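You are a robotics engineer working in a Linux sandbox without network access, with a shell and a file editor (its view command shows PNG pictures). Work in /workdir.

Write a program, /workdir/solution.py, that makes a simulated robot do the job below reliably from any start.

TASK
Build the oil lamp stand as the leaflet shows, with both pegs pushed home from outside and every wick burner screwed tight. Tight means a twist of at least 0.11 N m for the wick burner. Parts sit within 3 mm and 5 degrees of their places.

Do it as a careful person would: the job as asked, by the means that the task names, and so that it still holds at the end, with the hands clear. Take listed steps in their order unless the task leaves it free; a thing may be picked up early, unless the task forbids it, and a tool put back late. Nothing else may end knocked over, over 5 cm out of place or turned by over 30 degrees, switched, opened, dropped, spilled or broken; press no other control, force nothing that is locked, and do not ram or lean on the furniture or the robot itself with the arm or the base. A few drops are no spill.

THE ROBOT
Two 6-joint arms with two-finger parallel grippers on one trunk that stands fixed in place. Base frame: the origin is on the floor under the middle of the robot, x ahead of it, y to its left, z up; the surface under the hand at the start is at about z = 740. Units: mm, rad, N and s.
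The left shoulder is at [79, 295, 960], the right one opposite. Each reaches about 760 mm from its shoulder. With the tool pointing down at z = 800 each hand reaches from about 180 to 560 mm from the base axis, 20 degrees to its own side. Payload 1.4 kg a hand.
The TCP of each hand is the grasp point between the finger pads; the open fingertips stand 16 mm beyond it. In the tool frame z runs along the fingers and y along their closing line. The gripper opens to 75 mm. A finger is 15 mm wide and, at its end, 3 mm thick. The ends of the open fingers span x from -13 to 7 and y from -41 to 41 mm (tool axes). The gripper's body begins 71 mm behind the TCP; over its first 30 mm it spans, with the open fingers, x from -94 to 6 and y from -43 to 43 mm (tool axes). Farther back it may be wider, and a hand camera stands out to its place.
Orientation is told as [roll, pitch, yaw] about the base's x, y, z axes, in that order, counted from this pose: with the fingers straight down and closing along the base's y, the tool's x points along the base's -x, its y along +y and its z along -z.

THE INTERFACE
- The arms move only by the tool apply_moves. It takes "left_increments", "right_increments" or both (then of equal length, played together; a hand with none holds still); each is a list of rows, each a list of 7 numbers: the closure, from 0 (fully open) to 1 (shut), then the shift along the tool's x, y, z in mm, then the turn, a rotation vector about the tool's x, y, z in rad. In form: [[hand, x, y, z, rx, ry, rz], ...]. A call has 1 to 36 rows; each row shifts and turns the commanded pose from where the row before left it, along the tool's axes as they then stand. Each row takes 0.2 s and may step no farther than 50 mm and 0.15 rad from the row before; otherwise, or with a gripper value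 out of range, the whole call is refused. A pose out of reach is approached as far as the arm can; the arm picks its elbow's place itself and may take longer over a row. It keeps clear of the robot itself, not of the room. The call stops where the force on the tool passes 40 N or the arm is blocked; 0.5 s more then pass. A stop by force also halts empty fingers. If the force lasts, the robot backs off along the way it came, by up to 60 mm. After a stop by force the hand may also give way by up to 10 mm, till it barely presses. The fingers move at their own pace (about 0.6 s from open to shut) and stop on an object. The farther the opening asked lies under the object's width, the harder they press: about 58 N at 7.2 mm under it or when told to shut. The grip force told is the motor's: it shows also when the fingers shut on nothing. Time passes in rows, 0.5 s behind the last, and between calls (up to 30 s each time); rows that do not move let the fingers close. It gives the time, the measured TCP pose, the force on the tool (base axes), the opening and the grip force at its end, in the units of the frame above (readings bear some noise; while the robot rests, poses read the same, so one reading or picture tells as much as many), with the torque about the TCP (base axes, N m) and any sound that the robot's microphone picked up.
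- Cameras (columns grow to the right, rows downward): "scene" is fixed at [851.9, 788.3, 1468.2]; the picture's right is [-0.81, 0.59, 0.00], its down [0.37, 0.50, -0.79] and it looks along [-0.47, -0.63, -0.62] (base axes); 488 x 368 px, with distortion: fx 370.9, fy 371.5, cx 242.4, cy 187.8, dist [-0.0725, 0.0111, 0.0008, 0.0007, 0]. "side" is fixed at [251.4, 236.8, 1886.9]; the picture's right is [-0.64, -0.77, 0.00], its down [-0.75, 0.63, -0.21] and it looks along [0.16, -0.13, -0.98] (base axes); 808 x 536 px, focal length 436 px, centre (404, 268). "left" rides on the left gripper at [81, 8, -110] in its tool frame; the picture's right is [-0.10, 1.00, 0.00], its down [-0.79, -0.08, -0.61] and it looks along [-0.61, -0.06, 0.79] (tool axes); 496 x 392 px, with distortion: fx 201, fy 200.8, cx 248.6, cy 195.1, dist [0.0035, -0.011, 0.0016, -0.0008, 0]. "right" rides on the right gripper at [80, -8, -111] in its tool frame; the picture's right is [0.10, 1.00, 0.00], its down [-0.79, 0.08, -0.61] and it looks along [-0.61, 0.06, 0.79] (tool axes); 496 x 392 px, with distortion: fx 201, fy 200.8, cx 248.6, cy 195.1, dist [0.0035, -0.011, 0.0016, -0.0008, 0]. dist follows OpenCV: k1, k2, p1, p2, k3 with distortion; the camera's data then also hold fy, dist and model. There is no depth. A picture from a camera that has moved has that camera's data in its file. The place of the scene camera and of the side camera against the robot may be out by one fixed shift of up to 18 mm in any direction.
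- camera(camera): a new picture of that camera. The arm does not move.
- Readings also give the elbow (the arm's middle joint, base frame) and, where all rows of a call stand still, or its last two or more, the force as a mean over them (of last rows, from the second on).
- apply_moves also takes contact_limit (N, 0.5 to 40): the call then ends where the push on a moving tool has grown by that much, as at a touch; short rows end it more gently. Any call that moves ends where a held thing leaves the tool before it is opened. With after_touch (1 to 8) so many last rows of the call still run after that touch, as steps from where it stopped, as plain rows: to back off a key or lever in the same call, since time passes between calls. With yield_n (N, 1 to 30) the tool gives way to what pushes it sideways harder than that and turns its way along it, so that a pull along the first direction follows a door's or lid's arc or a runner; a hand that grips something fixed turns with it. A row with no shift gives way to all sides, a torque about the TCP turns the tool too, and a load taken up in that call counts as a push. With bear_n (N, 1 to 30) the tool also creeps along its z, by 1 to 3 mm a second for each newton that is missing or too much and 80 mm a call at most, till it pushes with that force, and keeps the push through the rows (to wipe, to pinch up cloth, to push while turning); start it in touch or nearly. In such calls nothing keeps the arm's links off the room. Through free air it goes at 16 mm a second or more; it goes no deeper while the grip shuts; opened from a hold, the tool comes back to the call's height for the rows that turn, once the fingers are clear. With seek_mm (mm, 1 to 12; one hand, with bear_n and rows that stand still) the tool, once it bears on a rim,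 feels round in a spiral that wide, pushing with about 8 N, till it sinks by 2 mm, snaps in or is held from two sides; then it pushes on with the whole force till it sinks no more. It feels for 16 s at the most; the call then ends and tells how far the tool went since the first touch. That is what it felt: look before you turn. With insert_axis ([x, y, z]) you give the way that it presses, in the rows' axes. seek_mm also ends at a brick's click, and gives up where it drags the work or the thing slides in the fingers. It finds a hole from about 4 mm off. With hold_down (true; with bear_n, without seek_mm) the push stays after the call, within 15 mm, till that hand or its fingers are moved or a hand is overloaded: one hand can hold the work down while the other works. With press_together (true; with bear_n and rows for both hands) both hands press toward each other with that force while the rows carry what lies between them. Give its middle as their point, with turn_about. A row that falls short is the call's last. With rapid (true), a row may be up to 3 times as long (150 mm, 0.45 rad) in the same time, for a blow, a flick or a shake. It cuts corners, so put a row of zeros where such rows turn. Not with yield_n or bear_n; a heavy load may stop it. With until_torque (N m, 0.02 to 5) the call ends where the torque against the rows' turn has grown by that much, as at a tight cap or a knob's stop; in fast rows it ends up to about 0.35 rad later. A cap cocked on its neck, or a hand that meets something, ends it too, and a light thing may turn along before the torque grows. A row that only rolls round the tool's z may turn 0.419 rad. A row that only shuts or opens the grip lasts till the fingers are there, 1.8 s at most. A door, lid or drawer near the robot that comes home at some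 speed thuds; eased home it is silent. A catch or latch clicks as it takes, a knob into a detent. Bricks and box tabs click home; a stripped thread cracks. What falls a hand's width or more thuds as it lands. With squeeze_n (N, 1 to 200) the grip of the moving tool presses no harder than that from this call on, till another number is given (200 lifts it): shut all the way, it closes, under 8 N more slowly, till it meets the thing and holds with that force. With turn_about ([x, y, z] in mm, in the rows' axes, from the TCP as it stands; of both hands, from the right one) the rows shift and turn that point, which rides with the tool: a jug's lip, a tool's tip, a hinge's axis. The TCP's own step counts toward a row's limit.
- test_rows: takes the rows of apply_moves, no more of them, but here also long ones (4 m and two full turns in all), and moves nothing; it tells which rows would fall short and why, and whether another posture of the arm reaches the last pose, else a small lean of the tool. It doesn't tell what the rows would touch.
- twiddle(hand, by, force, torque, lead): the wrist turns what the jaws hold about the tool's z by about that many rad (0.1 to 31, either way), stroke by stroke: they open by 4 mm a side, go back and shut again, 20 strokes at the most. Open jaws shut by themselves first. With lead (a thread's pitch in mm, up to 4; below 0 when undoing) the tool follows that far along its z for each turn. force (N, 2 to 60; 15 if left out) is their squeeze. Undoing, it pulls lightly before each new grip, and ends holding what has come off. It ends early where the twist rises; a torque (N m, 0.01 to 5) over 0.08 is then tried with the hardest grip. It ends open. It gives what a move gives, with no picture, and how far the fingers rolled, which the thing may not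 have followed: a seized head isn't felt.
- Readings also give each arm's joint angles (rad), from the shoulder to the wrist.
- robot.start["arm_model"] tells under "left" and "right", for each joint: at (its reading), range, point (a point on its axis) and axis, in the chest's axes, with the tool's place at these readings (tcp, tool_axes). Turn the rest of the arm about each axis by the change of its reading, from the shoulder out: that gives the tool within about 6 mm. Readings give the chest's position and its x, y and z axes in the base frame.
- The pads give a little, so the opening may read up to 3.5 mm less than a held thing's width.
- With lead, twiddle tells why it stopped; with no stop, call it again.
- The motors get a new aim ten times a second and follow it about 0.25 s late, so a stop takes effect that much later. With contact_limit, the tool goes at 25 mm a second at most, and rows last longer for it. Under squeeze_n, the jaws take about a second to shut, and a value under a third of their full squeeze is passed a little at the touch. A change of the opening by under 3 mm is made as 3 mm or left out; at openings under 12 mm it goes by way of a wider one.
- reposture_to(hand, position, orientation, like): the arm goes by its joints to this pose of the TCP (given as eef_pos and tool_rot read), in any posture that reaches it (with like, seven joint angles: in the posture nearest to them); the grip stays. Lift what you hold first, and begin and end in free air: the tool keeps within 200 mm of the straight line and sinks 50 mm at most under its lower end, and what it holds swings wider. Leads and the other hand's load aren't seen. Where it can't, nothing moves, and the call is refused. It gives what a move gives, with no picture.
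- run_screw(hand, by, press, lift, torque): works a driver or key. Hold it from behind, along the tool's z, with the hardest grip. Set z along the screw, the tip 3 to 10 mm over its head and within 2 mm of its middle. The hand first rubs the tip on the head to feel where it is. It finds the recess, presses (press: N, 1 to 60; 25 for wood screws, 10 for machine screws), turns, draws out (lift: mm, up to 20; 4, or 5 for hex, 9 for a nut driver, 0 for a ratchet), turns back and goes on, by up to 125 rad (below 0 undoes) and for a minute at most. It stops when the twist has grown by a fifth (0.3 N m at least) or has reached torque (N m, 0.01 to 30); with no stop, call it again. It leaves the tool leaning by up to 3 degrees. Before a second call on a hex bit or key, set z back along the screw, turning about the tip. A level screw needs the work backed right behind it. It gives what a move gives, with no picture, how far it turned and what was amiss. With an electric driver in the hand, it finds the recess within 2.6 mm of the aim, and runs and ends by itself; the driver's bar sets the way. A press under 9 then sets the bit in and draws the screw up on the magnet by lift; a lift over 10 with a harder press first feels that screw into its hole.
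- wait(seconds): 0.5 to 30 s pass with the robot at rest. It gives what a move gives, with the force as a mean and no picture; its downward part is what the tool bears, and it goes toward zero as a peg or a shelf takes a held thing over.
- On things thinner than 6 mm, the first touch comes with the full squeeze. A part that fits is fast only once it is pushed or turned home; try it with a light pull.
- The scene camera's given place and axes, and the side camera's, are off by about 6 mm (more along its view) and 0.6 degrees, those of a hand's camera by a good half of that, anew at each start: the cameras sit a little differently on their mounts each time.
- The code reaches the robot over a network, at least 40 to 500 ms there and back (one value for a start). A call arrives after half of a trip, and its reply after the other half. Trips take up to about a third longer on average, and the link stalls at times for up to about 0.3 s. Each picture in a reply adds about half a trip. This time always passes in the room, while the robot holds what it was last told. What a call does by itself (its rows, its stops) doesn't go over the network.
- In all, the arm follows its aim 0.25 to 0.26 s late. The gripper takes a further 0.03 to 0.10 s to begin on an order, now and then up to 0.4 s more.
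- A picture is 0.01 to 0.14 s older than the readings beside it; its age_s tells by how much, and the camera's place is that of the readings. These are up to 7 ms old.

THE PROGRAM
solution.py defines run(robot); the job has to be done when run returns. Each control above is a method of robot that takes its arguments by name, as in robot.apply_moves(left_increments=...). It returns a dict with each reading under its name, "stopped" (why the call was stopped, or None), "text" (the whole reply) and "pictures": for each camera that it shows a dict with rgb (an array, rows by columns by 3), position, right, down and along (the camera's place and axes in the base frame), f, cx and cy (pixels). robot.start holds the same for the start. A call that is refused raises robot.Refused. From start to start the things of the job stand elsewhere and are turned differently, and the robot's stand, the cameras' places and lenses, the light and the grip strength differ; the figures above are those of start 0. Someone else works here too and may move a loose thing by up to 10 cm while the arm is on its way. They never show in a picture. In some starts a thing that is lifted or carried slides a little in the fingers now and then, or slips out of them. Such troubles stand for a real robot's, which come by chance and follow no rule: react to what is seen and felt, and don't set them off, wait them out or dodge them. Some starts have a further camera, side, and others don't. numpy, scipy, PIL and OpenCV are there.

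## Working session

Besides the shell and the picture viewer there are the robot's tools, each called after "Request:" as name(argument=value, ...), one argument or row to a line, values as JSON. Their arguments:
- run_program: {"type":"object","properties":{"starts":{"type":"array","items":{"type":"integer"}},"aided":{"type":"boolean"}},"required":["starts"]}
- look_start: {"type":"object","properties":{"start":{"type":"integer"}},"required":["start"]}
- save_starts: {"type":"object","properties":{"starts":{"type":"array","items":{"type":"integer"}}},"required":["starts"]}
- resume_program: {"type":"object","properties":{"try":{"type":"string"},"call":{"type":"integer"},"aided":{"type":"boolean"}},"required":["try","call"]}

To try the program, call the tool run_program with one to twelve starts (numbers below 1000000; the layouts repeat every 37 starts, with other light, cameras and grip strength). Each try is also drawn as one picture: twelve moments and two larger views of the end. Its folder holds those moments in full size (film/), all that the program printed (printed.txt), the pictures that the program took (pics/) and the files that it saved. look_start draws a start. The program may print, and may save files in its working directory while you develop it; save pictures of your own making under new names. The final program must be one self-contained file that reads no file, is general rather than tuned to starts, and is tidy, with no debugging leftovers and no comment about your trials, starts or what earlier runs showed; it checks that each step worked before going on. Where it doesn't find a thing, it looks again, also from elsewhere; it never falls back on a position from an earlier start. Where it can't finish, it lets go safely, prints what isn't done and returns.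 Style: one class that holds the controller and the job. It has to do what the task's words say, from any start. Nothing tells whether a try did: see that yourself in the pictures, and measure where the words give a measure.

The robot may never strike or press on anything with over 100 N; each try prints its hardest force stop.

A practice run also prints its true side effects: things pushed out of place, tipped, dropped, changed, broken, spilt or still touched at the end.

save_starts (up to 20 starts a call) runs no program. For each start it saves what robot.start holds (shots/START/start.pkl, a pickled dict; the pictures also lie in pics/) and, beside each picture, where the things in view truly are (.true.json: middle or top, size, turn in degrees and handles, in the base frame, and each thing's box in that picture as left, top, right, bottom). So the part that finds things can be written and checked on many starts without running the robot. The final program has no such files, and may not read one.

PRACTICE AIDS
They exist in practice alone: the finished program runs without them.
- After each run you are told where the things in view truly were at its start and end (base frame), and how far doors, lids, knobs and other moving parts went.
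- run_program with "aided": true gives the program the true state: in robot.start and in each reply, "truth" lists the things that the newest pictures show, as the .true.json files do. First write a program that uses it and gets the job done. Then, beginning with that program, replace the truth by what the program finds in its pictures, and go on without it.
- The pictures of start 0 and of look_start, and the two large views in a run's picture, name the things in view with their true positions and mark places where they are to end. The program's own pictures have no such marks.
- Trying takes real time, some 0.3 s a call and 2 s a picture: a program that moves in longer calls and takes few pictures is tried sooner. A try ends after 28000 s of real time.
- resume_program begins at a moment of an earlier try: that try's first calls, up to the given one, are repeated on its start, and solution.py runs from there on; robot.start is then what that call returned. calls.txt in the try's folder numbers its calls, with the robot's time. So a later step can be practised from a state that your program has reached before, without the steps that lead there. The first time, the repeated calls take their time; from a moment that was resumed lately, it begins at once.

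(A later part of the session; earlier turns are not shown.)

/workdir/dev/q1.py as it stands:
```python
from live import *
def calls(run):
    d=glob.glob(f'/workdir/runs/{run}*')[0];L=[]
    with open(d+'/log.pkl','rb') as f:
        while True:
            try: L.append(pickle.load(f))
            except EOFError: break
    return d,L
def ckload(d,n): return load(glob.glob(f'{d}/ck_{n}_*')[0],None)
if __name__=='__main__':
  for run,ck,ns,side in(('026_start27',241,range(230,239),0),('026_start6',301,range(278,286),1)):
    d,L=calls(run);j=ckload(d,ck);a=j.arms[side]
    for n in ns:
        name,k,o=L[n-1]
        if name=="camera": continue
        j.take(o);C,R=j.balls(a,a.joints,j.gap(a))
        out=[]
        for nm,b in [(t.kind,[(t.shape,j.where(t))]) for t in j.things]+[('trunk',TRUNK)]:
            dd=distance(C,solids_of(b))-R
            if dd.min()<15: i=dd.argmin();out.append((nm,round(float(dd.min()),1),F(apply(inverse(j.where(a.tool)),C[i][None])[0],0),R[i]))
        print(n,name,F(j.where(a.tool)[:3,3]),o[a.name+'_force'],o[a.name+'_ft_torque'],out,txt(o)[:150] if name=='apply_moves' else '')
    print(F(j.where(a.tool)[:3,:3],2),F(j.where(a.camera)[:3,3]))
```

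```bash
cd /workdir && cat src/f_job.py
```

```text
    # ------------------------------------------------------------ putting parts into their seats

    def offset(self, thing, seat):
        """How a part is shifted and turned from its seat, in the seat's axes."""
        step = difference(inverse(self.seat_pose(seat)) @ self.where(thing), np.eye(4))
        if thing.kind in ROUND:
            step[3:] = np.cross(Z, (inverse(self.seat_pose(seat)) @ self.where(thing))[:3, 2])
        return step

    def in_place(self, thing, seat, short=0.0):
        step = self.offset(thing, seat)
        step[2] -= np.clip(step[2], 0, short)
        return np.linalg.norm(step[:3]) < 2.6 and np.linalg.norm(step[3:]) < np.radians(4.3)

    def sink(self, arm, seat, height):
        """Moves the carried part along its way in, with no regard to where it is sideways."""
        way = (height - self.offset(arm.load, seat)[2]) * self.seat_pose(seat)[:3, 2]
        self.glide(arm, shift(way) @ self.where(arm.tool), pace=6, learn=False)

    def feel_round(self, arm, seat, depth):
        """Slides the carried part over the rim of its seat in a spiral, till it drops in."""
        touch = self.offset(arm.load, seat)[2]
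        for inner in (1.0, 2.5, 4.0):
            angles, radii = np.linspace(0, 6 * np.pi, 33), np.linspace(inner, inner + 1.5, 33)
            points = np.column_stack([radii * np.cos(angles), radii * np.sin(angles), np.full(33, touch - 3.5)])
            way = self.through(arm, self.carrying(arm, self.seat_pose(seat) @ shift(points)))
            self.send([(arm, self.with_lead(arm, way[1:]))])
            if self.offset(arm.load, seat)[2] < touch - min(depth, 2):
                return

    def enter(self, arm, seat):
        """Brings the carried part into the mouth of its seat, by sight and by touch."""
        thing, depth = arm.load, min((seat.rim - seat.short) / 2, 3) + 0.75 * seat.give
        for attempt in range(12):
            aside = shift(np.r_[self.random.normal(0, 0.3 * (attempt > 1) * np.sqrt(attempt), 2), 0])
            self.align(arm, lambda: self.seat_pose(seat, seat.rim + 4) @ aside, 0.8, rounds=3)
            tap = self.seat_pose(seat, seat.rim - 6 - seat.give) @ aside
            self.glide(arm, self.carrying(arm, tap), pace=5, learn=False)
            if attempt % 2 and seat.kind != "burner" and self.offset(thing, seat)[2] > seat.rim - depth:
                self.feel_round(arm, seat, depth)
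            self.loosen(seat.on.thing, spread([0.3, 0.3, 0.05], 0.002))
            self.check_load(arm)
            if self.offset(thing, seat)[2] < seat.rim - depth and self.go_home(arm, seat):
                return
            self.sink(arm, seat, seat.rim + 4)
        raise Setback("the %s does not find its seat" % seat.kind)

    def go_home(self, arm, seat):
        """Moves the carried part on into its seat; tells whether it got there."""
        for force in (0, 6) if seat.give else (0, 6, 11):
            if force:
                self.press([(arm, -force * self.seat_pose(seat)[:3, 2], self.where(arm.load)[:3, 3])])
            self.sink(arm, seat, seat.short - 3)
            left = self.offset(arm.load, seat)[2] - seat.short
            if left < 1.2 + seat.give / 2:
                return True
        return left < 2.5 + seat.give / 4

    def insert(self, arm, seat):
        thing = arm.load
        over = seat.rim + (34 if seat.kind == "chimney" else 18)
        for height in (over, over - 10):
            tool = self.carrying(arm, self.seat_pose(seat, height))
            if np.isfinite(self.reach(arm, tool)).all():
                break
        self.travel(arm, tool)
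        self.enter(arm, seat)
        self.release(arm, seat.on.thing)
        self.confirm(thing, seat)

    def confirm(self, thing, seat):
        """Counts a part as seated if it is seen in its seat, which from then on holds it true."""
        short = {"peg": 20, "burner": 7}.get(seat.kind, 0)
        for _ in range(3):
            if self.in_place(thing, seat, short):
                seat.thing, thing.seat, seat.done = thing, seat, not short
                frame, slopes = self.relative(thing, seat.on.thing)
                axes = twice(self.seat_pose(seat)[:3, :3])
                information = axes @ np.linalg.inv(spread(
                    [seat.play, seat.play, 0.3 + 3 * short], [0.005 + short / 800] * 2 + [1])) @ axes.T
                self.update(slopes, information, -information @ axes @ self.offset(thing, seat))
                return
            self.loosen(thing, spread(1, 0.02))
            self.peek(self.where(thing)[:3, 3] + 20 * Z)
        raise Setback("the %s does not sit right" % thing.kind)

    def carry_out(self, move):
        self.pick(move)
        if move.end.seat:
            self.insert(move.arm, move.end.seat)
        else:
            self.set_down(move.arm, move.end.frame)

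    # ------------------------------------------------------------ the rail, in both hands

    def rail_grips(self, rail, seat, bodies):
        """For each arm, a grip on its own end of the rail; None if there is no such pair."""
        options, pairs = [[], []], []
        for arm, holds in zip(self.arms, options):
            end = int(self.where(rail)[1, 0] * arm.side > 0)
            costs = (self.rate(arm, "rail", self.where(rail), bodies, 8)
                     + self.rate(arm, "rail", self.seat_pose(seat), bodies, 8, (seat.rim + 14) * Z))[:, end]
            for index in np.argsort(costs)[:min(np.isfinite(costs).sum(), 12)]:
                frame = SYMMETRIES["rail"][end] @ GRIPS["rail"][index].frame
                tools = self.where(rail) @ frame @ shift([[0, 0, 0], [0, 0, -STANDOFF]])
                centres, radii = self.balls(arm, self.reach(arm, tools), OPENING)
                holds.append(Record(arm=arm, frame=frame, width=GRIPS["rail"][index].width, cost=costs[index],
                                    centres=np.concatenate(centres), radii=np.tile(radii, 2)))
        for one, two in itertools.product(*options):
            room = (np.linalg.norm(one.centres[:, None] - two.centres, axis=2) - one.radii[:, None] - two.radii).min()
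            if room > 25:
                pairs.append((one.cost + two.cost + 60 / room, one, two))
        return min(pairs, key=lambda pair: pair[0])[1:] if pairs else None

    def pinches(self):
        return np.array([apply(self.where(arm.tool), PINCH[None])[0] for arm in self.arms])

    def move_rail(self, rail, *frames, pace=12.0):
        """Takes the rail through some poses with both hands, and looks where it got to."""
        start, before = self.where(rail), self.pinches()
        way = np.concatenate([between(*leg) for leg in zip((start, *frames), frames)])
        try:
            self.follow([(arm, self.through(arm, way @ inverse(start) @ self.where(arm.tool)))
                         for arm in self.arms], pace, learn=False)
        finally:
            after = self.pinches()
            turn = np.cross(unit(before[0] - before[1]), unit(after[0] - after[1]))
            rail.frame = shift(after.mean(0)) @ spin(turn) @ shift(-before.mean(0)) @ rail.frame
            size = min(0.3 + np.abs(after - before).max() / 30, 2.5)
            self.loosen(rail, spread(size, np.array([1, 4, 1]) * size / 200))
        if not all(map(self.holds, self.arms)):
            raise Setback("the rail slipped out")
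        if not any([self.sight(arm, rail, spread(4, 0.04)) for arm in self.arms]):
            raise Setback("the rail is not seen in the hands")

    def rail_ends(self, rail, seat):
        """How far the rail's two holes are from their places."""
        holes = np.array([-X, X]) * POST_AT
        return apply(inverse(self.seat_pose(seat)) @ self.where(rail), holes) - holes

    def thread_rail(self, rail, seat):
        """Brings the rail's holes over both tenons."""
        for attempt in range(8):
            aside = shift(np.r_[self.random.normal(0, 0.25 * np.sqrt(attempt), 2), 0])
            for _ in range(4):
                self.move_rail(rail, self.seat_pose(seat, seat.rim + 3) @ aside)
                if np.abs(self.rail_ends(rail, seat) - aside[:3, 3])[:, :2].max() < 0.7:
                    break
            self.move_rail(rail, self.seat_pose(seat, seat.rim - 6) @ aside, pace=5)
            if self.rail_ends(rail, seat)[:, 2].max() < seat.rim - 3:
                return
        raise Setback("the rail does not find the tenons")

    def let_rail_go(self):
        self.fingers(self.arms, min(max(arm.width for arm in self.arms) + 14, OPENING))
        for arm in self.arms:
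            self.relax(arm)
        for arm in self.arms:
            self.glide(arm, self.where(arm.tool) @ shift(-STANDOFF * Z))

    def fit_rail(self, rail, seat):
        if self.where(rail)[:3, 0] @ self.seat_pose(seat)[:3, 0] < 0:
            rail.frame = rail.frame @ SYMMETRIES["rail"][1]
        holds = (self.rail_grips(rail, seat, self.bodies(rail))
                 or self.rail_grips(rail, seat, self.bodies(rail, *self.loose())))
        if not holds:
            raise Setback("no grips reach the rail")
        origin, over = self.where(rail), self.seat_pose(seat, seat.rim + 14)
        raised = shift((over[2, 3] - origin[2, 3]) * Z) @ origin
        way = np.concatenate([[origin], between(origin, raised), between(raised, over), [self.seat_pose(seat)]])
        blocking = [thing for hold in holds for thing in self.in_the_way(self.loose(), hold.arm, np.concatenate(
            [way @ hold.frame, way[[0, -1]] @ hold.frame @ shift(-STANDOFF * Z)]), hold.width + 16)]
        blocking += [thing for thing in self.loose() if distance(
            apply(way[4:], rail.shape.skin).reshape(-1, 3), solids_of([(thing.shape, self.where(thing))])).min() < 8]
        if blocking:
            self.carry_out(self.clearing(blocking[:1]))
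            return
        for hold in holds:
            self.approach(hold.arm, rail, hold.frame, min(hold.width + 16, OPENING), alone=hold is holds[0])
        self.shut_on(self.arms, rail, [hold.width for hold in holds])
        for arm in self.arms:
            arm.width = self.gap(arm)
        origin = self.where(rail)
        try:
            self.move_rail(rail, shift(20 * Z) @ origin)
            self.move_rail(rail, raised, over, pace=20)
            self.thread_rail(rail, seat)
            for height in (20, 5, -3):
                self.move_rail(rail, self.seat_pose(seat, height), pace=8)
        except Setback:
            with contextlib.suppress(Setback):
                lifted = shift((over[2, 3] - self.where(rail)[2, 3]) * Z) @ self.where(rail)
                away = np.linalg.norm((self.where(rail) - origin)[:2, 3]) > 20
                self.move_rail(rail, *[lifted, raised] * int(away), origin)
            self.let_rail_go()
            self.lose(rail)
            raise
        self.attach(rail, seat.on.thing)
        self.loosen(rail, spread(1, 0.003))
        self.let_rail_go()
        for arm in self.arms:
            self.sight(arm, rail, spread(3, 0.02))
        self.confirm(rail, seat)

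    # ------------------------------------------------------------ pegs and burners

    def push_pegs(self, seats):
        """Pushes both pegs home at once, so that each hand holds the stand against the other."""
        seats = sorted(seats, key=lambda seat: -self.seat_pose(seat)[1, 3])
        pushers = []
        for arm, seat in zip(self.arms, seats):
            out = self.seat_pose(seat)[:3, 2]
            costs = self.rate(arm, "push", self.seat_pose(seat), self.bodies(seat.thing), 1, 28 * out)
            if np.isinf(costs.min()):
                raise Setback("no fingertip reaches the end of a peg")
            index, turn = np.unravel_index(costs.argmin(), costs.shape)
            frame = SYMMETRIES["push"][turn] @ GRIPS["push"][index].frame
            self.travel(arm, self.where(seat.thing) @ shift(12 * Z) @ frame, 0, alone=not pushers)
            for away in (4, 0):
                self.look(arm)
                self.glide(arm, self.seat_pose(seat, self.offset(seat.thing, seat)[2] + away) @ frame, pace=6)
                self.settle(arm, self.seat_pose(seat, self.offset(seat.thing, seat)[2] + away) @ frame, 1.5, tries=2)
            pushers.append(Record(arm=arm, seat=seat, out=out, frame=frame))
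        force, hardest = 4, min(10 + 4 * self.peg_pushes, 21)
        self.peg_pushes += 1
        for _ in range(12):
            before = self.pinches()
            self.press([(each.arm, -force * each.out, point + 4 * self.where(each.arm.tool)[:3, 2])
                        for each, point in zip(pushers, before)])
            closer = np.linalg.norm(before[0] - before[1]) - np.linalg.norm(np.subtract(*self.pinches()))
            force += 3 * (closer < 1.5)
            left = np.mean([self.miss(each.arm, self.seat_pose(each.seat) @ each.frame)[:3] @ -each.out
                            for each in pushers])
            if force > hardest or left < -6:
                break
        self.loosen(self.steps[0][0].thing, spread([1, 3, 0], [0, 0, 0.005]))
        for each in pushers:
            peg = each.seat.thing
            height = np.clip(left, 0, max(self.offset(peg, each.seat)[2], 0))
            self.assume(peg, peg.parent, each.seat.frame @ shift(height * Z), spread(0.4, 0.015))
            self.loosen(peg, np.pad(np.outer(each.out, each.out) * 3 ** 2, (0, 3)))
            self.relax(each.arm)
            self.glide(each.arm, shift(15 * each.out) @ self.where(each.arm.tool) @ shift(-25 * Z))
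        for each in pushers:
            peg = each.seat.thing
            for _ in range(3):
                self.peek(self.where(peg)[:3, 3] + 40 * each.out, nearest=140)
                if self.found(peg):
                    each.seat.done = self.offset(peg, each.seat)[2] < 1.5
                    break
        if not all(seat.done for seat in seats):
            raise Setback("a peg is not home yet")

    def screwing_grip(self, burner):
        """The arm, the grip and the two headings between which a burner is best turned."""
        options, frame = [], shift(self.seat_pose(burner.seat)[:3, 3])
        for arm in self.arms:
            costs = np.maximum(*(self.rate(arm, "burner", shift(height * Z) @ frame, self.bodies(burner), 6)
                                 for height in (0, burner.seat.short)))
            for count in range(2, 10):
                spans = np.mean([np.roll(costs, -step, 1) for step in range(count + 1)], 0) + 24 / count
                index, first = np.unravel_index(spans.argmin(), spans.shape)
                options.append((spans.min(), arm, GRIPS["burner"][index], first * np.pi / 12, count * np.pi / 12))
        cost, arm, grip, low, span = min(options, key=lambda each: each[0])
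        if np.isinf(cost):
            raise Setback("no grip can turn a burner")
        return arm, grip, low + span, low

    def stroke(self, arm, tools, force, point):
        """Turns the gripped burner while bearing down, which keeps its lamp still. Gives the twist."""
        tools = tools[np.r_[0, 0, 0, :len(tools), -1, -1, -1]]
        way = self.through(arm, tools)[1:]
        aims = self.with_lead(arm, way)
        for index, (joints, tool) in enumerate(zip(way, tools)):
            push = -force * min((index + 1) / 3, 1) * Z
            turns = jacobian(arm.side, self.true_joints(arm, joints))
            aims[index] += np.r_[push, np.cross(point - tool[:3, 3], push)] @ turns / STIFFNESS
        if not self.send([(arm, aims)]):
            raise Setback("the arm met something")
        arm.lag = way[-1] - arm.joints
        twist = self.reading[arm.name + "_ft_torque"][2]
        self.send([(arm, np.linspace(arm.aim, arm.joints + arm.lead.mean(0), 4)[1:])])
        return twist

    def screw(self, seat):
        burner, lamp = seat.thing, seat.on.thing
        arm, grip, high, low = self.screwing_grip(burner)

        def at(heading):
            centre = self.seat_pose(seat, self.offset(burner, seat)[2])[:3, 3]
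            return shift(centre) @ spin(np.asarray(heading)[..., None] * Z) @ grip.frame

        self.travel(arm, at(high) @ shift(-STANDOFF * Z), grip.width + 12)
        self.sight(arm, burner, spread(2, 0.02))
        self.settle(arm, at(high) @ shift(-STANDOFF * Z), 3, tries=1)
        self.glide(arm, at(high))
        headings, turned, at_stop = np.linspace(high, low, int((high - low) / 0.11) + 2), 0.0, 0
        while turned < 45:
            self.sight(arm, burner, spread([0.5, 0.5, 2], 0.02))
            self.settle(arm, at(high), 1.0, shift(PINCH), tries=3)
            height = self.offset(burner, seat)[2]
            force = 11 if turned < 1.5 else 18 if height > 0.5 else min(22 + 4 * at_stop, 32)
            self.fingers([arm], 0, squeeze_n=50)
            if not -5 < self.gap(arm) - grip.width < 3:
                raise Setback("the fingers missed a burner")
            twist = self.stroke(arm, at(headings), force, self.where(burner)[:3, 3])
            self.fingers([arm], grip.width + 12)
            turned, at_stop = turned + high - low, at_stop + (height <= 0.5)
            self.note_stroke(arm, height, force, twist)
            sunk = np.clip((high - low) * PITCH / (2 * np.pi), 0, max(height, 0))
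            burner.frame = shift(-sunk * Z) @ burner.frame
            self.loosen(burner, spread([0.1, 0.1, 0.5], [0.003, 0.003, 0]))
            self.loosen(lamp, spread([0.4, 0.4, 0.05], [0.004, 0.004, 0]))
            if at_stop >= 2 and twist > 0.2:
                seat.done = True
                break
            self.follow([(arm, self.through(arm, at(headings[::-1])))], 30)
        self.glide(arm, self.where(arm.tool) @ shift(-STANDOFF * Z))
        if not seat.done:
            raise Setback("a burner does not get tight")

    def note_stroke(self, *values):
        pass

    # ------------------------------------------------------------ the job

    def rescue(self, step):
        """A move aside for a later part that the growing stand would shut in, if there is one."""
        fixed = self.bodies(*self.loose(), *self.loose("rail"))
        for index in range(self.steps.index(step) + 1, len(self.steps)):
            for thing in self.loose(*{seat.kind for seat in self.steps[index]} - {"rail"} or ["post"]):
                if self.start_of(thing, fixed + self.planned(self.steps[:index + 1])).best.min() > 10:
                    with contextlib.suppress(Setback):
                        return self.next_move([thing], [])
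        return None

    def advance(self, step):
        """Does the next thing that a step of the leaflet needs."""
        free = [seat for seat in step if not seat.thing]
        placed = [seat for seat in step if seat.thing and not seat.done]
        things = self.loose(*{seat.kind for seat in free})
        if placed and placed[0].kind == "burner":
            self.screw(placed[0])
        elif not free:
            self.push_pegs(step)
        elif not things:
            raise Setback("the %s is not found" % free[0].kind)
        elif free[0].kind == "base":
            free[0].thing, things[0].seat, free[0].done = things[0], free[0], True
        elif len(free) == len(step) and (move := self.rescue(step)):
            self.carry_out(move)
        elif free[0].kind == "rail":
            self.fit_rail(things[0], free[0])
        else:
            self.carry_out(self.next_move(things, free))

    def let_go(self, arm):
        """Frees a hand after a setback; what it still holds goes back to where it came from."""
        if arm.load and not self.holds(arm):
            self.lose(arm.load)
            arm.load = None
        self.relax(arm)
        if arm.load:
            with contextlib.suppress(Setback):
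                self.glide(arm, shift(25 * Z) @ self.where(arm.tool))
            self.set_down(arm, arm.origin)
        elif not arm.parked:
            if self.reading[arm.name + "_finger_force"] > 3:
                self.fingers([arm], self.gap(arm) + 12)
            with contextlib.suppress(Setback):
                self.glide(arm, self.where(arm.tool) @ shift(-STANDOFF * Z))

    def recover(self):
        if self.upset:
            self.mishaps += [self.where(arm.tool) for arm in self.arms if not arm.parked]
            for arm in self.arms:
                self.let_go(arm)
        self.upset = False
        for _ in self.hunt():
            pass
        self.note_clutter(self.heights)

    def build(self):
        self.survey()
        for step in self.steps:
            setbacks = 0
            for _ in range(30):
                try:
                    if self.upset or self.missing():
                        self.recover()
                    if all(seat.done for seat in step):
                        break
                    self.advance(step)
                except (Setback, self.robot.Refused) as setback:
                    print("Setback:", setback)
                    setbacks, self.upset = setbacks + 1, True
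                    if setbacks > 9:
                        return
            else:
                return

    def finish(self):
        """Leaves the hands empty and clear, and tells what is not done."""
        for arm in self.arms:
            with contextlib.suppress(Setback, self.robot.Refused):
                if self.upset:
                    self.let_go(arm)
                self.park(arm)
        undone = [seat.kind for seat in self.seats() if not seat.done]
        print("Not done: " + ", ".join(undone) if undone else "The lamp stand is built.")


def run(robot):
    job = LampStand(robot)
    job.build()
    job.finish()
```

```bash
cd /workdir && cat dev/live.py && cat dev/rp.py && cat solution.py && ls runs | tail -20 && df -h . | tail -1 && free -m
```

```text
from dbg import *
import os,glob,traceback,functools
class Live(LampStand):
    def ev(s,*t):
        with open('ev.txt','a') as f: print(f"{s.robot.n+s.__dict__.get('n0',0):4d} {s.reading['clock']:6.1f}",*t,file=f)
    def nm(s,t): return t.kind+str(F(s.where(t)[:3,3],0))
    def look(s,a,picture=None):
        v=super().look(a,picture)
        if picture is None:
            n=s.robot.n+s.__dict__.get('n0',0);who=[f.name for f in traceback.extract_stack()[:-1] if f.filename.endswith('job.py')][-3:]
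            os.makedirs('o',exist_ok=True);cv2.imwrite(f'o/{n}.jpg',overlay(s,v,2,label=f'{n} {a.name} '+'>'.join(who)),[1,80])
            L=a.load;x=''
            if L: x=f' load {L.kind} '+(f'sup{L.seen.support:.2f} n{L.seen.count} col{L.seen.colour:.2f} w{L.seen.weakest:.2f} step{F(L.seen.step*[1,1,1,57,57,57])}' if L.seen else 'unseen')
            s.ev('  look',a.name[0],'>'.join(who[-2:]),f'{v.found}/{v.amiss}',[f'{t.kind}:{t.seen.support:.2f}/{t.seen.colour:.2f}/{t.seen.weakest:.2f}/b{t.seen.bare:.1f}' for t in s.things if s.amiss(t)] or '',x)
        return v
    def take(s,r):
        if r['stopped']: s.ev('  STOP',r['stopped'],txt(r)[:160])
        return super().take(r)
    def relax(s,a):
        s.ev('  relax',a.name[0],sys._getframe(1).f_code.co_name,F((a.aim-a.joints)*1e3,0));super().relax(a)
    def note_map(s,*v): s.ev('map',*v)
    def note_stroke(s,a,h,f,tw): s.ev(f'  stroke h{h:.2f} f{f} tw{tw:.3f} lag{F(a.lag*1e3,0)} F{s.reading[a.name+"_force"]}')
    def survey(s):
        if s.things: return
        super().survey();s.ev('survey',len(s.things),'missing',s.missing())
        T=truth_of(startno());e=[]
        for k,f in T:
            d=[np.linalg.norm(apply(s.where(t),t.shape.skin.mean(0)[None])-apply(f,SHAPES[k].skin.mean(0)[None])) for t in kinds(s,k)];e.append(min(d+[99]))
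        s.ev('err',F(e))
        if not s.missing(): pickle.dump((s.table_top,s.heights,[(t.kind,s.where(t)) for t in s.things]),open(f'/workdir/v/lay{startno()%37}.pkl','wb'))
    def ck(s):
        n=s.robot.n+s.__dict__.get('n0',0);d={k:v for k,v in vars(s).items() if k not in('robot','clutter')};d['n0']=n
        pickle.dump(d,open(f'ck_{n}_{s.reading["clock"]:.2f}.pkl','wb'));s.ev('CK',n)
    def advance(s,step):
        s.ck();t0=time.process_time()
        try: super().advance(step)
        except Exception as e:
            s.ev('SETBACK',type(e).__name__,str(e)[:200],'>'.join(f.name for f in traceback.extract_tb(e.__traceback__) if f.filename.endswith('job.py')));raise
    def carry_out(s,m):
        g=s.where(m.thing)@m.turn@m.grip;e=m.end.frame@m.grip;tl=lambda g:round(np.degrees(np.arccos(-g[2,2])))
        s.ev('MOVE',s.nm(m.thing),m.arm.name,'->','seat' if m.end.seat else 'stop',F(m.end.frame[:3,3],0),'w',m.width,'tilt',tl(g),tl(e));super().carry_out(m)
    def shut_on(s,arms,t,w):
        try: super().shut_on(arms,t,w)
        finally: s.ev('  shut',[s.gap(a) for a in arms],w)
    def O(s,t,seat): return F(s.offset(t,seat)*[1,1,1,57.3,57.3,57.3])
    def sink(s,a,seat,h):
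        b=s.O(a.load,seat);super().sink(a,seat,h);s.ev('  sink',h,b,s.O(a.load,seat),s.reading[a.name+'_force'])
    def feel_round(s,a,seat,d):
        b=s.O(a.load,seat);super().feel_round(a,seat,d);s.ev('  feel',b,s.O(a.load,seat))
    def enter(s,a,seat):
        s.cur=seat
        try: super().enter(a,seat)
        finally: s.cur=None
    def glide(s,a,tool,pace=12.,learn=True):
        c=s.__dict__.get('cur');b=c and pace==5 and s.O(a.load,c)
        super().glide(a,tool,pace,learn)
        if b: s.ev('  tap rim',c.rim,b[:3],s.O(a.load,c),'up',round(s.seat_pose(c)[2,0]))
    def confirm(s,t,seat):
        b=s.O(t,seat)
        try: super().confirm(t,seat)
        finally: s.ev('  confirm',t.kind,b,s.O(t,seat))
    def move_rail(s,rail,*fr,**k):
        super().move_rail(rail,*fr,**k);s.ev('  rail',F(s.rail_ends(rail,s.steps[2][0])),s.O(rail,s.steps[2][0])[3],[s.reading[a.name+'_force'] for a in s.arms])
    def press(s,p):
        b=[s.where(a.tool) for a,_,_ in p];super().press(p)
        s.ev('  press',[(round(np.linalg.norm(f)),F((s.where(a.tool)-q)[:3,3]@unit(f))) for (a,f,_),q in zip(p,b)])
    def push_pegs(s,seats):
        s.ev('PUSH',[s.O(q.thing,q) for q in seats])
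        try: super().push_pegs(seats)
        finally: s.ev('  pushed',[s.O(q.thing,q) for q in seats])
    def screw(s,seat): s.ev('SCREW',s.nm(seat.thing));super().screw(seat)
    def screwing_grip(s,b):
        r=super().screwing_grip(b);s.ev('  grip',r[0].name,'tilt',round(np.degrees(np.arccos(-r[1].frame[2,2]))),F(r[2:],2));return r
    def rescue(s,step):
        m=super().rescue(step)
        if m: s.ev('RESCUE')
        return m
    def fit_rail(s,*a): s.ev('RAIL');super().fit_rail(*a)
    def lose(s,t): s.ev('  LOSE',s.nm(t),sys._getframe(1).f_code.co_name);super().lose(t)
    def recover(s):
        s.ev('RECOVER')
        try: super().recover()
        except Exception as e:
            s.ev('SETBACK',type(e).__name__,str(e)[:200],'>'.join(f.name for f in traceback.extract_tb(e.__traceback__) if f.filename.endswith('job.py')));raise
        s.ev('  missing',s.missing())
def load(path,robot,cls=Live):
    j=cls.__new__(cls);j.__dict__.update(pickle.load(open(path,'rb')));j.robot=robot
    for t in j.things: t.shape=SHAPES[t.kind];t.seen=None
    for q,n in zip(j.seats(),[q for st in leaflet() for q in st]): vars(q).update({k:v for k,v in vars(n).items() if k not in('on','thing','done')})
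    for k,v in dict(mishaps=[],peg_pushes=0).items(): vars(j).setdefault(k,v)
    j.note_clutter(j.heights);return j
def run(robot,cls=Live):
    c=robot.start['clock']
    if c>0:
        P=glob.glob(f'/workdir/runs/*_start{startno()}*/ck_*_*.*.pkl');P=[p for p in P if abs(float(p[:-4].split('_')[-1])-c)<12]
        p=min(P,key=lambda p:np.abs(np.subtract(*[r['left_eef_pos']+r['right_eef_pos'] for r in(pickle.load(open(p,'rb'))['reading'],robot.start)])).sum())
        j=load(p,Tap(robot),cls);j.ev('resumed',p)
    else: j=cls(Tap(robot))
    try: j.build();j.finish()
    except Exception: j.ev(traceback.format_exc());print(traceback.format_exc()[-600:])
    j.ev('END',[q.kind for q in j.seats() if not q.done]);j.ck()
"""replays a recorded run against the present code (as long as the calls are of the same kinds)"""
from q1 import *
import tempfile
class Done(Exception): pass
class Replay:
    class Refused(Exception): pass
    def __init__(s,run,n,stop):
        s.d,s.L=calls(run);s.base=0
        ev=open(s.d+'/ev.txt').readline()
        if 'resumed' in ev: s.base=int(ev.split()[0])
        s.i,s.stop,s.n=n,stop,0
        P=[p for p in sorted(glob.glob(s.d+'/pics/*.png'),key=lambda p:int(os.path.basename(p).split('_')[0]))]
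        I=[i+1+s.base for i,l in enumerate(s.L) if l[0]=='camera'];s.P=dict(zip(I,P[-len(I):]))
    def reply(s,i):
        name,k,o=s.L[i-1-s.base];o=dict(o)
        if name=='camera':
            c=k['camera'];o['pictures']={c:dict(o['pictures'][c],rgb=rgb(s.P[i]))}
        return name,k,o
    def __getattr__(s,name):
        if name.startswith('__'): raise AttributeError(name)
        def f(**k):
            s.i+=1;s.n+=1
            if s.i>s.stop: raise Done()
            nm,_,o=s.reply(s.i)
            if nm!=name: print('DIVERGED at',s.i,name,'was',nm);raise Done()
            return o
        return f
def replay(run,stop,cls=Live,start=None):
    d=glob.glob(f'/workdir/runs/{run}*')[0]
    n,p=max((int(p.split('ck_')[1].split('_')[0]),p) for p in glob.glob(d+'/ck_*') if int(p.split('ck_')[1].split('_')[0])<=(start or stop-1))
    os.makedirs('/tmp/rp_start'+d.split('start')[-1],exist_ok=True);os.chdir('/tmp/rp_start'+d.split('start')[-1]);os.system('rm -rf ev.txt o ck_*')
    j=load(p,Replay(run,n,stop),cls)
    try: j.build()
    except Done: pass
    return j
import sys;sys.path[:0]=['/workdir/dev']
from live import run
025_start38
025_start44
025_start48
025_start51
025_start55
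025_start59
025_start63
025_start65
025_start70
025_start73
026_start2
026_start27
026_start6
027_start2
028_start2
029_start2
030_start15
030_start2
030_start27
030_start6
/dev/vda        252G  3.3G   78G   4% /
               total        used        free      shared  buff/cache   available
Mem:            3984         362        3349          13         506        3622
Swap:              0           0           0
```

View /workdir/start0/pics/000_scene.png

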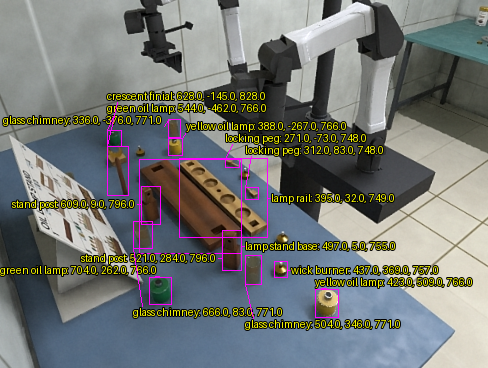

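```bash
cd /workdir && grep -v "  look\|  relax\| CK " runs/030_start2/ev.txt | cut -c1-170 | head -150
```

```text
  35   61.6 map 0 140 1
  37   77.3 survey 19 missing []
  37   77.3 err [3.2, 5.1, 2.9, 3.9, 1.7, 1.2, 5.5, 3.0, 5.5, 5.0, 2.3, 2.3, 2.6, 1.5, 2.4, 2.5]
  37   77.3 MOVE post[300.0, -337.0, 740.0] right -> seat [464.0, -186.0, 748.0] w 36 tilt 0 0
  45   95.1   shut [35.5] [36]
  54  109.2   tap rim 22 [-0.4, 0.5, 25.5] [0.6, 0.1, 15.4, 0.1, -0.3, 0.1] up 0
  56  111.6   sink -3.0 [0.1, 0.3, 15.2, 0.0, 0.0, 0.1] [0.2, 0.2, -0.4, -0.2, -0.2, 0.1] [0.6, 0.6, 5.5]
  60  116.4   confirm post [0.1, 0.3, -0.9, -0.0, -0.2, 0.2] [-0.2, 0.1, -0.1, -0.1, -0.1, 0.1]
  60  116.4 MOVE post[570.0, 16.0, 740.0] left -> seat [453.0, 170.0, 748.0] w 24 tilt 45 45
  69  138.0   shut [23.5] [24]
  83  156.5   tap rim 22 [0.0, -0.7, 26.2] [-0.2, 0.8, 13.7, -0.0, -0.0, -0.1] up 0
  85  159.6   sink -3.0 [0.2, -1.4, 14.9, -0.1, -0.1, -0.0] [0.2, -1.4, 0.2, -0.2, -0.1, -0.0] [-2.8, 0.5, 7.5]
  89  165.5   confirm post [-0.1, -1.3, 0.4, -0.1, -0.3, 0.1] [-0.1, -0.2, 0.2, 0.1, -0.2, 0.1]
  89  165.5 RAIL
 108  199.3   shut [55.7, 55.7] [56, 56]
 111  201.3   rail [[24.7, 125.8, -60.0], [24.6, 132.5, -60.8]] 0.4 [[0.2, -0.5, -3.1], [0.5, 1.0, -3.5]]
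 115  211.3   rail [[-0.1, 0.5, 56.0], [-0.1, 2.2, 54.9]] 0.4 [[-5.4, 1.4, -1.4], [-6.8, -1.7, -1.4]]
 118  213.5   rail [[-0.9, 0.1, 46.4], [-0.9, -1.7, 46.2]] 0.1 [[0.4, 0.1, 1.0], [0.0, -1.4, 0.5]]
 121  215.3   rail [[-0.3, -0.1, 46.5], [-0.3, -2.1, 47.2]] -0.1 [[4.1, -1.0, 1.0], [0.4, -1.4, -0.3]]
 124  217.1   rail [[-0.8, -0.6, 45.5], [-0.8, -1.9, 45.6]] -0.1 [[3.2, 0.5, -1.6], [-0.6, -1.2, 1.7]]
 127  218.8   rail [[-0.4, -0.5, 45.4], [-0.4, -2.2, 45.1]] -0.1 [[2.2, -1.4, -0.5], [-0.4, -0.7, 0.9]]
 130  221.3   rail [[-0.5, 0.6, 35.4], [-0.5, -0.7, 36.3]] -0.2 [[-0.8, 0.5, 1.4], [0.8, -0.7, 1.4]]
 133  223.9   rail [[-0.8, -0.2, 20.5], [-0.8, -0.5, 19.6]] 0.2 [[-0.9, 0.3, 1.0], [1.1, -0.8, 1.1]]
 136  226.4   rail [[-0.5, -0.0, 5.1], [-0.5, -0.6, 5.5]] 0.1 [[0.6, 0.1, 0.5], [-0.1, -1.0, 1.1]]
 139  228.6   rail [[-0.6, 0.1, 0.5], [-0.6, -0.9, 0.3]] 0.1 [[-0.1, 0.1, 5.0], [2.5, -0.5, 4.5]]
 146  237.2   confirm rail [-1.4, -0.6, 1.5, 0.1, -0.2, -0.2] [-0.8, -0.3, 0.4, 0.1, -0.2, -0.1]
 146  237.2 MOVE peg[237.0, 17.0, 748.0] right -> seat [464.0, -179.0, 844.0] w 16 tilt 10 10
 155  259.4   shut [14.9] [16]
 171  280.5   tap rim 30 [-1.2, -0.3, 34.4] [-2.0, 1.3, 17.7, -0.3, -0.2, -0.3] up 1
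 173  282.4   sink 9 [-2.8, 1.0, 18.5, -0.3, 0.1, -0.3] [-3.2, 0.6, 10.0, -0.6, 0.1, -0.2] [-3.8, -1.1, 0.1]
 179  292.9   confirm peg [-3.1, 0.3, 11.3, -0.5, -0.4, -0.1] [0.2, -0.2, 15.3, -0.1, 0.4, -0.1]
 179  292.9 MOVE peg[245.0, 144.0, 748.0] left -> seat [454.0, 162.0, 844.0] w 16 tilt 10 10
 188  315.0   shut [15.1] [16]
 201  332.3   tap rim 30 [0.5, -0.2, 33.9] [1.6, 0.8, 17.3, -0.0, -0.0, 0.3] up -1
 203  334.2   sink 9 [1.6, -0.4, 16.5, -0.1, -0.2, 0.0] [1.9, 0.4, 12.0, -0.2, -0.9, 0.1] [-5.1, 3.4, -0.4]
 207  339.1   confirm peg [2.2, -0.0, 13.4, 0.2, -0.4, 0.8] [0.1, -0.0, 14.8, 0.3, -0.2, 0.8]
 207  339.1 PUSH [[0.2, -0.2, 15.3, -0.1, 0.4, -0.1], [0.1, -0.0, 14.8, 0.3, -0.2, 0.8]]
 220  358.6   press [(4, 14.2), (4, 15.8)]
 222  361.5   press [(4, 0.9), (4, 0.0)]
 224  364.5   press [(7, 0.6), (7, 0.2)]
 226  367.4   press [(10, -0.1), (10, 0.3)]
 236  395.4   pushed [[0.1, -0.1, -2.2, 0.1, 0.2, 0.3], [-0.1, -0.2, -0.8, 0.6, -0.6, -0.1]]
 236  395.4 MOVE green[460.0, 415.0, 740.0] left -> seat [455.0, 117.0, 825.0] w 44 tilt 10 10
 245  415.5   shut [42.5] [44]
 258  433.1   tap rim 12 [-0.3, 0.6, 15.9] [-0.4, -0.6, 5.6, -0.3, 0.1, 0.0] up 0
 260  435.3   sink -3.0 [-1.5, -1.9, 6.1, -0.4, 0.1, 0.0] [-1.9, -1.9, -2.1, -0.4, 0.2, 0.0] [0.1, 0.4, 1.4]
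 266  444.2   confirm green [-1.7, -2.1, -2.9, 1.1, -0.4, 0.0] [0.0, 0.0, -0.2, 0.0, 0.0, -0.0]
 266  444.2 MOVE green[409.0, -467.0, 740.0] right -> seat [463.0, -133.0, 824.0] w 44 tilt 10 10
 277  466.3   shut [42.7] [44]
 294  489.2   tap rim 12 [0.5, -0.2, 16.1] [-0.5, 0.2, 4.8, 0.2, 0.2, -0.0] up 0
 296  491.2   sink -3.0 [0.0, 0.1, 5.2, 0.3, 0.1, -0.0] [0.1, 0.0, -0.9, 0.1, -0.0, 0.0] [0.4, -0.3, 2.7]
 300  496.0   confirm green [-0.1, 0.1, -1.4, 0.4, 0.3, -0.0] [-0.2, 0.2, -0.3, -0.0, 0.0, 0.0]
 300  496.0 MOVE yellow[367.0, -287.0, 740.0] right -> seat [461.0, -57.0, 824.0] w 44 tilt 10 10
 308  511.8   shut [43.0] [44]
 329  539.5   tap rim 12 [-0.0, -0.6, 16.5] [0.4, 0.3, 5.7, -0.1, -0.1, 0.0] up 0
 331  541.7   sink -3.0 [-0.1, -0.7, 6.1, -0.1, -0.1, 0.0] [-0.5, -0.2, -0.3, -0.3, -0.2, 0.0] [2.4, 1.1, 5.7]
 335  546.4   confirm yellow [-0.7, 0.1, -0.7, -0.2, 0.3, 0.0] [-0.4, 0.2, -0.2, -0.1, -0.1, 0.0]
 335  546.4 MOVE yellow[605.0, 297.0, 740.0] left -> seat [458.0, 39.0, 824.0] w 44 tilt 20 20
 344  568.5   shut [42.5] [44]
 355  583.7   tap rim 12 [-0.0, 0.5, 15.0] [-0.6, 0.0, 5.9, 0.0, -0.1, 0.0] up 0
 357  585.9   sink -3.0 [-1.7, -1.4, 6.9, 0.0, -0.1, 0.0] [-1.9, -0.1, -0.8, 0.2, -0.2, 0.0] [0.3, -0.8, 3.9]
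 361  590.6   confirm yellow [-1.6, -0.6, -0.4, 0.2, -0.0, 0.0] [-0.8, -0.1, 0.2, 0.1, -0.2, 0.0]
 361  590.6 MOVE burner[444.0, 323.0, 740.0] left -> seat [458.0, 38.0, 873.0] w 30 tilt 10 10
 370  607.6   shut [28.8] [30]
 388  632.3   tap rim 9.7 [0.1, -0.3, 13.3] [0.9, 0.2, 4.5, 0.2, -0.2, 0.0] up 0
 390  633.9   sink 3.2 [-0.0, -0.6, 4.9, 0.2, -0.1, 0.0] [0.5, -0.3, 5.6, 0.1, -0.1, 0.0] [0.0, -0.8, 2.0]
 394  638.9   confirm burner [0.0, -0.2, 5.8, 0.1, -0.0, 0.0] [0.1, -0.1, 6.0, 0.1, 0.0, -0.0]
 394  638.9 SCREW burner[458.0, 39.0, 873.0]
 394  638.9   grip left tilt 10 [6.81, 4.45]
 404  660.1   stroke h6.33 f11 tw0.110 lag[2.0, -8.0, 1.0, 2.0, 8.0, -10.0] F[-2.3, 1.8, -0.9]
 413  680.5   stroke h5.84 f18 tw0.090 lag[1.0, -16.0, -1.0, 3.0, 7.0, -6.0] F[2.9, -1.6, 0.4]
 420  699.2   stroke h4.99 f18 tw0.120 lag[1.0, -17.0, 3.0, 1.0, 2.0, -6.0] F[3.8, -2.3, 1.9]
 429  719.7   stroke h4.16 f18 tw0.100 lag[-0.0, -12.0, -2.0, 5.0, 10.0, -7.0] F[-2.4, 2.4, 0.2]
 436  738.0   stroke h3.36 f18 tw0.080 lag[1.0, -12.0, 1.0, 2.0, 8.0, -8.0] F[-1.1, 0.6, 0.7]
 443  756.6   stroke h2.51 f18 tw0.100 lag[1.0, -18.0, 4.0, -2.0, 5.0, -6.0] F[2.9, -1.7, 1.3]
 451  776.4   stroke h1.88 f18 tw0.100 lag[1.0, -15.0, 0.0, 1.0, 10.0, -6.0] F[-3.7, 1.6, -0.8]
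 460  797.0   stroke h1.09 f18 tw0.150 lag[3.0, -9.0, 0.0, 3.0, 17.0, -7.0] F[0.6, 0.3, 0.7]
 469  817.5   stroke h0.39 f22 tw0.190 lag[2.0, -16.0, 9.0, -10.0, 12.0, -17.0] F[0.9, -0.1, 0.3]
 477  837.4   stroke h0.14 f26 tw0.230 lag[-2.0, -23.0, -8.0, 10.0, 8.0, -19.0] F[-3.3, 2.4, -0.2]
 478  840.5 MOVE burner[356.0, 334.0, 740.0] left -> seat [455.0, 117.0, 873.0] w 30 tilt 10 10
 491  863.5   shut [28.8] [30]
 504  882.1   tap rim 9.7 [0.5, -0.0, 13.8] [0.2, 1.4, 8.6, 0.1, -0.1, 0.0] up 0
 506  884.1   sink 13.7 [-0.4, 1.1, 8.7, 0.1, -0.1, 0.0] [-0.1, -0.3, 17.5, -0.2, 0.0, 0.0] [-2.3, 0.2, -1.8]
 519  898.0   tap rim 9.7 [0.4, -0.1, 13.3] [-1.0, 0.7, 4.4, -0.1, 0.2, 0.0] up 0
 521  899.7   sink 3.2 [-1.5, -0.8, 4.6, -0.3, 0.2, 0.0] [-1.1, -0.1, 4.8, -0.3, 0.3, 0.0] [0.1, 1.0, 3.4]
 526  905.4   confirm burner [-0.8, -0.8, 5.3, -0.1, 0.5, 0.0] [-0.2, -0.1, 6.1, 0.0, 0.1, -0.0]
 526  905.4 SCREW burner[455.0, 116.0, 873.0]
 526  905.4   grip left tilt 0 [7.07, 4.71]
 534  924.9   stroke h6.23 f11 tw0.080 lag[0.0, 8.0, -16.0, 14.0, 4.0, -5.0] F[2.9, -1.9, 0.8]
 543  945.8   stroke h5.64 f18 tw0.050 lag[2.0, -7.0, -15.0, 18.0, 10.0, -3.0] F[1.3, -0.3, 0.1]
 549  963.1   stroke h5.13 f18 tw0.090 lag[2.0, -6.0, -10.0, 12.0, 9.0, -5.0] F[1.7, -0.3, 1.0]
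 556  981.7   stroke h4.50 f18 tw0.050 lag[1.0, 5.0, -20.0, 19.0, 9.0, -7.0] F[2.8, -1.5, 0.5]
 564 1001.6   stroke h3.72 f18 tw0.090 lag[0.0, -2.0, -7.0, 8.0, 12.0, -5.0] F[2.6, -0.3, 0.9]
 571 1020.2   stroke h2.90 f18 tw0.120 lag[1.0, -13.0, 6.0, -2.0, 8.0, -4.0] F[-4.4, 2.3, -2.0]
 579 1040.2   stroke h2.11 f18 tw0.090 lag[-0.0, -1.0, -14.0, 14.0, 5.0, -5.0] F[0.5, -0.6, 0.4]
 588 1061.1   stroke h1.20 f18 tw0.080 lag[-1.0, 3.0, -7.0, 9.0, 14.0, -13.0] F[1.9, -0.1, 0.5]
 594 1078.6   stroke h0.54 f18 tw0.130 lag[-1.0, -4.0, -12.0, 11.0, 10.0, -19.0] F[2.2, -1.3, 1.5]
 602 1098.3   stroke h-0.12 f22 tw0.210 lag[1.0, 2.0, -23.0, 26.0, 21.0, -22.0] F[3.3, -1.6, 0.6]
 610 1118.0   stroke h-0.36 f26 tw0.180 lag[-0.0, 2.0, -33.0, 37.0, 21.0, -15.0] F[2.9, -2.3, 3.0]
 618 1138.0   stroke h-0.09 f30 tw0.220 lag[0.0, -7.0, -28.0, 28.0, 14.0, -25.0] F[-0.6, 0.8, -0.3]
 619 1141.0 MOVE burner[295.0, -273.0, 740.0] right -> seat [462.0, -134.0, 873.0] w 30 tilt 10 10
 630 1165.4   shut [29.0] [30]
 639 1180.2   tap rim 9.7 [0.4, -0.3, 13.7] [-0.7, 0.1, 5.9, -0.3, -0.1, 0.0] up 0
 641 1182.1   sink 3.2 [-0.2, 0.2, 6.0, -0.2, -0.0, 0.0] [-0.0, 0.0, 6.1, -0.5, -0.1, 0.0] [1.5, -0.7, 4.6]
 645 1187.0   confirm burner [0.2, -0.2, 6.3, -0.6, -0.3, 0.0] [0.1, -0.0, 6.4, -0.2, -0.1, 0.0]
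 645 1187.0 SCREW burner[462.0, -133.0, 873.0]
 645 1187.0   grip right tilt 10 [7.85, 5.5]
 654 1207.3   stroke h5.75 f11 tw0.060 lag[-0.0, 5.0, -12.0, 8.0, -15.0, 10.0] F[-1.6, -0.6, -0.1]
 663 1227.5   stroke h4.97 f18 tw0.050 lag[-2.0, -4.0, -12.0, 9.0, -13.0, 6.0] F[-2.6, -0.9, -0.3]
 671 1246.8   stroke h4.23 f18 tw0.060 lag[-1.0, 2.0, -14.0, 13.0, -16.0, 9.0] F[-0.3, 0.3, -0.5]
 678 1265.3   stroke h3.53 f18 tw0.050 lag[-1.0, 4.0, -21.0, 19.0, -16.0, 0.0] F[-0.1, 0.2, -0.3]
 685 1283.5   stroke h2.73 f18 tw0.040 lag[-2.0, 0.0, -10.0, 9.0, -15.0, 7.0] F[0.3, -0.7, 0.2]
 693 1302.8   stroke h2.10 f18 tw0.040 lag[-1.0, -1.0, -7.0, 8.0, -12.0, 7.0] F[-0.8, 0.6, -0.5]
 702 1323.4   stroke h1.26 f18 tw0.050 lag[0.0, 2.0, -15.0, 15.0, -13.0, 4.0] F[1.3, 0.6, 0.5]
 709 1341.6   stroke h0.52 f18 tw0.120 lag[4.0, -7.0, -5.0, 8.0, -12.0, 15.0] F[-2.4, -1.3, -1.7]
 715 1359.1   stroke h-0.39 f22 tw0.200 lag[1.0, -3.0, -8.0, 10.0, -18.0, 20.0] F[0.4, -0.5, -0.3]
 723 1378.5   stroke h-0.35 f26 tw0.190 lag[-0.0, -3.0, -9.0, 9.0, -20.0, 21.0] F[-3.2, -0.8, -1.2]
 730 1396.6   stroke h-0.34 f30 tw0.180 lag[4.0, -7.0, -28.0, 26.0, -10.0, 19.0] F[2.0, 1.1, 0.8]
 737 1415.2   stroke h-0.35 f32 tw0.200 lag[4.0, -11.0, -24.0, 18.0, -5.0, 22.0] F[1.1, 1.3, 2.4]
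 746 1436.5   stroke h-0.35 f32 tw0.270 lag[4.0, -10.0, -24.0, 23.0, -15.0, 27.0] F[0.3, 0.2, 0.0]
 747 1439.3 MOVE burner[560.0, -131.0, 740.0] right -> seat [460.0, -57.0, 873.0] w 30 tilt 40 40
 758 1457.6   shut [29.0] [30]
 775 1480.3   tap rim 9.7 [-0.1, 0.3, 13.3] [0.4, 0.0, 5.9, -0.2, 0.0, 0.0] up 0
 777 1482.1   sink 3.2 [0.5, -0.6, 6.4, -0.3, -0.0, 0.0] [1.4, -0.3, 6.5, -0.4, -0.0, 0.0] [-1.4, 0.0, 4.4]
 781 1487.4   confirm burner [0.5, -0.8, 6.4, 0.4, -0.7, 0.0] [-0.0, -0.1, 6.7, 0.2, -0.3, 0.0]
 781 1487.4 SCREW burner[460.0, -56.0, 874.0]
 781 1487.4   grip right tilt 20 [8.12, 5.76]
 790 1510.1   stroke h6.30 f11 tw0.020 lag[-0.0, -12.0, 13.0, -9.0, 5.0, 6.0] F[1.5, 0.1, 1.4]
 799 1531.4   stroke h5.72 f18 tw0.050 lag[-2.0, -13.0, 10.0, -11.0, 12.0, 4.0] F[-1.6, -0.6, -1.0]
 806 1550.5   stroke h4.99 f18 tw0.070 lag[-3.0, -14.0, 15.0, -12.0, 10.0, 8.0] F[0.0, -1.6, 0.1]
 815 1572.6   stroke h4.29 f18 tw0.050 lag[-2.0, -19.0, 18.0, -12.0, 11.0, 4.0] F[-0.3, -0.2, 1.3]
 822 1591.7   stroke h3.53 f18 tw0.070 lag[-2.0, -15.0, 11.0, -9.0, 11.0, 9.0] F[-0.9, -1.2, -0.5]
 829 1610.8   stroke h2.89 f18 tw0.040 lag[-2.0, -13.0, 8.0, -8.0, 14.0, 4.0] F[-1.1, -1.4, -0.1]
 838 1632.3   stroke h2.21 f18 tw0.080 lag[-1.0, -14.0, 3.0, -5.0, 17.0, 5.0] F[-1.6, -1.3, -0.5]
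 847 1653.7   stroke h1.43 f18 tw0.220 lag[-2.0, -14.0, 12.0, -7.0, 13.0, 17.0] F[-3.4, -2.2, -1.0]
 856 1675.2   stroke h0.68 f18 tw0.200 lag[-2.0, -6.0, 3.0, 4.0, 10.0, 23.0] F[-0.6, 0.0, 1.0]
 865 1696.5   stroke h0.63 f18 tw0.210 lag[-2.0, -12.0, 9.0, -8.0, 19.0, 20.0] F[-2.9, -2.0, 0.0]
 872 1715.7   stroke h0.44 f22 tw0.170 lag[-0.0, -16.0, -1.0, 2.0, 17.0, 21.0] F[1.9, 1.2, 1.3]
 879 1735.0   stroke h0.12 f26 tw0.180 lag[-2.0, -18.0, -0.0, -3.0, 12.0, 23.0] F[1.5, 0.7, 1.6]
 886 1753.9   stroke h0.44 f30 tw0.210 lag[-3.0, -28.0, 2.0, -11.0, 17.0, 29.0] F[1.2, 1.1, 2.8]
 888 1757.3 MOVE chimney[317.0, 497.0, 740.0] left -> seat [455.0, 118.0, 867.0] w 38 tilt 10 10
 899 1780.3   shut [37.7] [38]
 913 1802.1   tap rim 14 [-0.1, -0.4, 19.2] [-0.6, -1.3, 9.7, -0.4, 0.2, 0.0] up 0
 915 1804.8   sink -3.0 [-1.1, -2.0, 10.1, -0.5, 0.3, 0.0] [-1.2, -2.7, -1.6, -0.6, 0.4, 0.0] [-0.7, 1.3, 1.7]
 921 1813.8   confirm chimney [-1.7, -3.0, -1.5, -0.1, 0.6, 0.0] [-0.4, -1.2, -0.1, -0.0, -0.0, 0.0]
 921 1813.8 MOVE chimney[435.0, -355.0, 740.0] right -> seat [462.0, -134.0, 866.0] w 38 tilt 20 20
 926 1828.7   LOSE chimney[435.0, -355.0, 740.0] check
 926 1828.7 SETBACK Setback the chimney is not where it was advance>carry_out>pick>approach>check
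 926 1828.7 RECOVER
 939 1859.5   missing []
```

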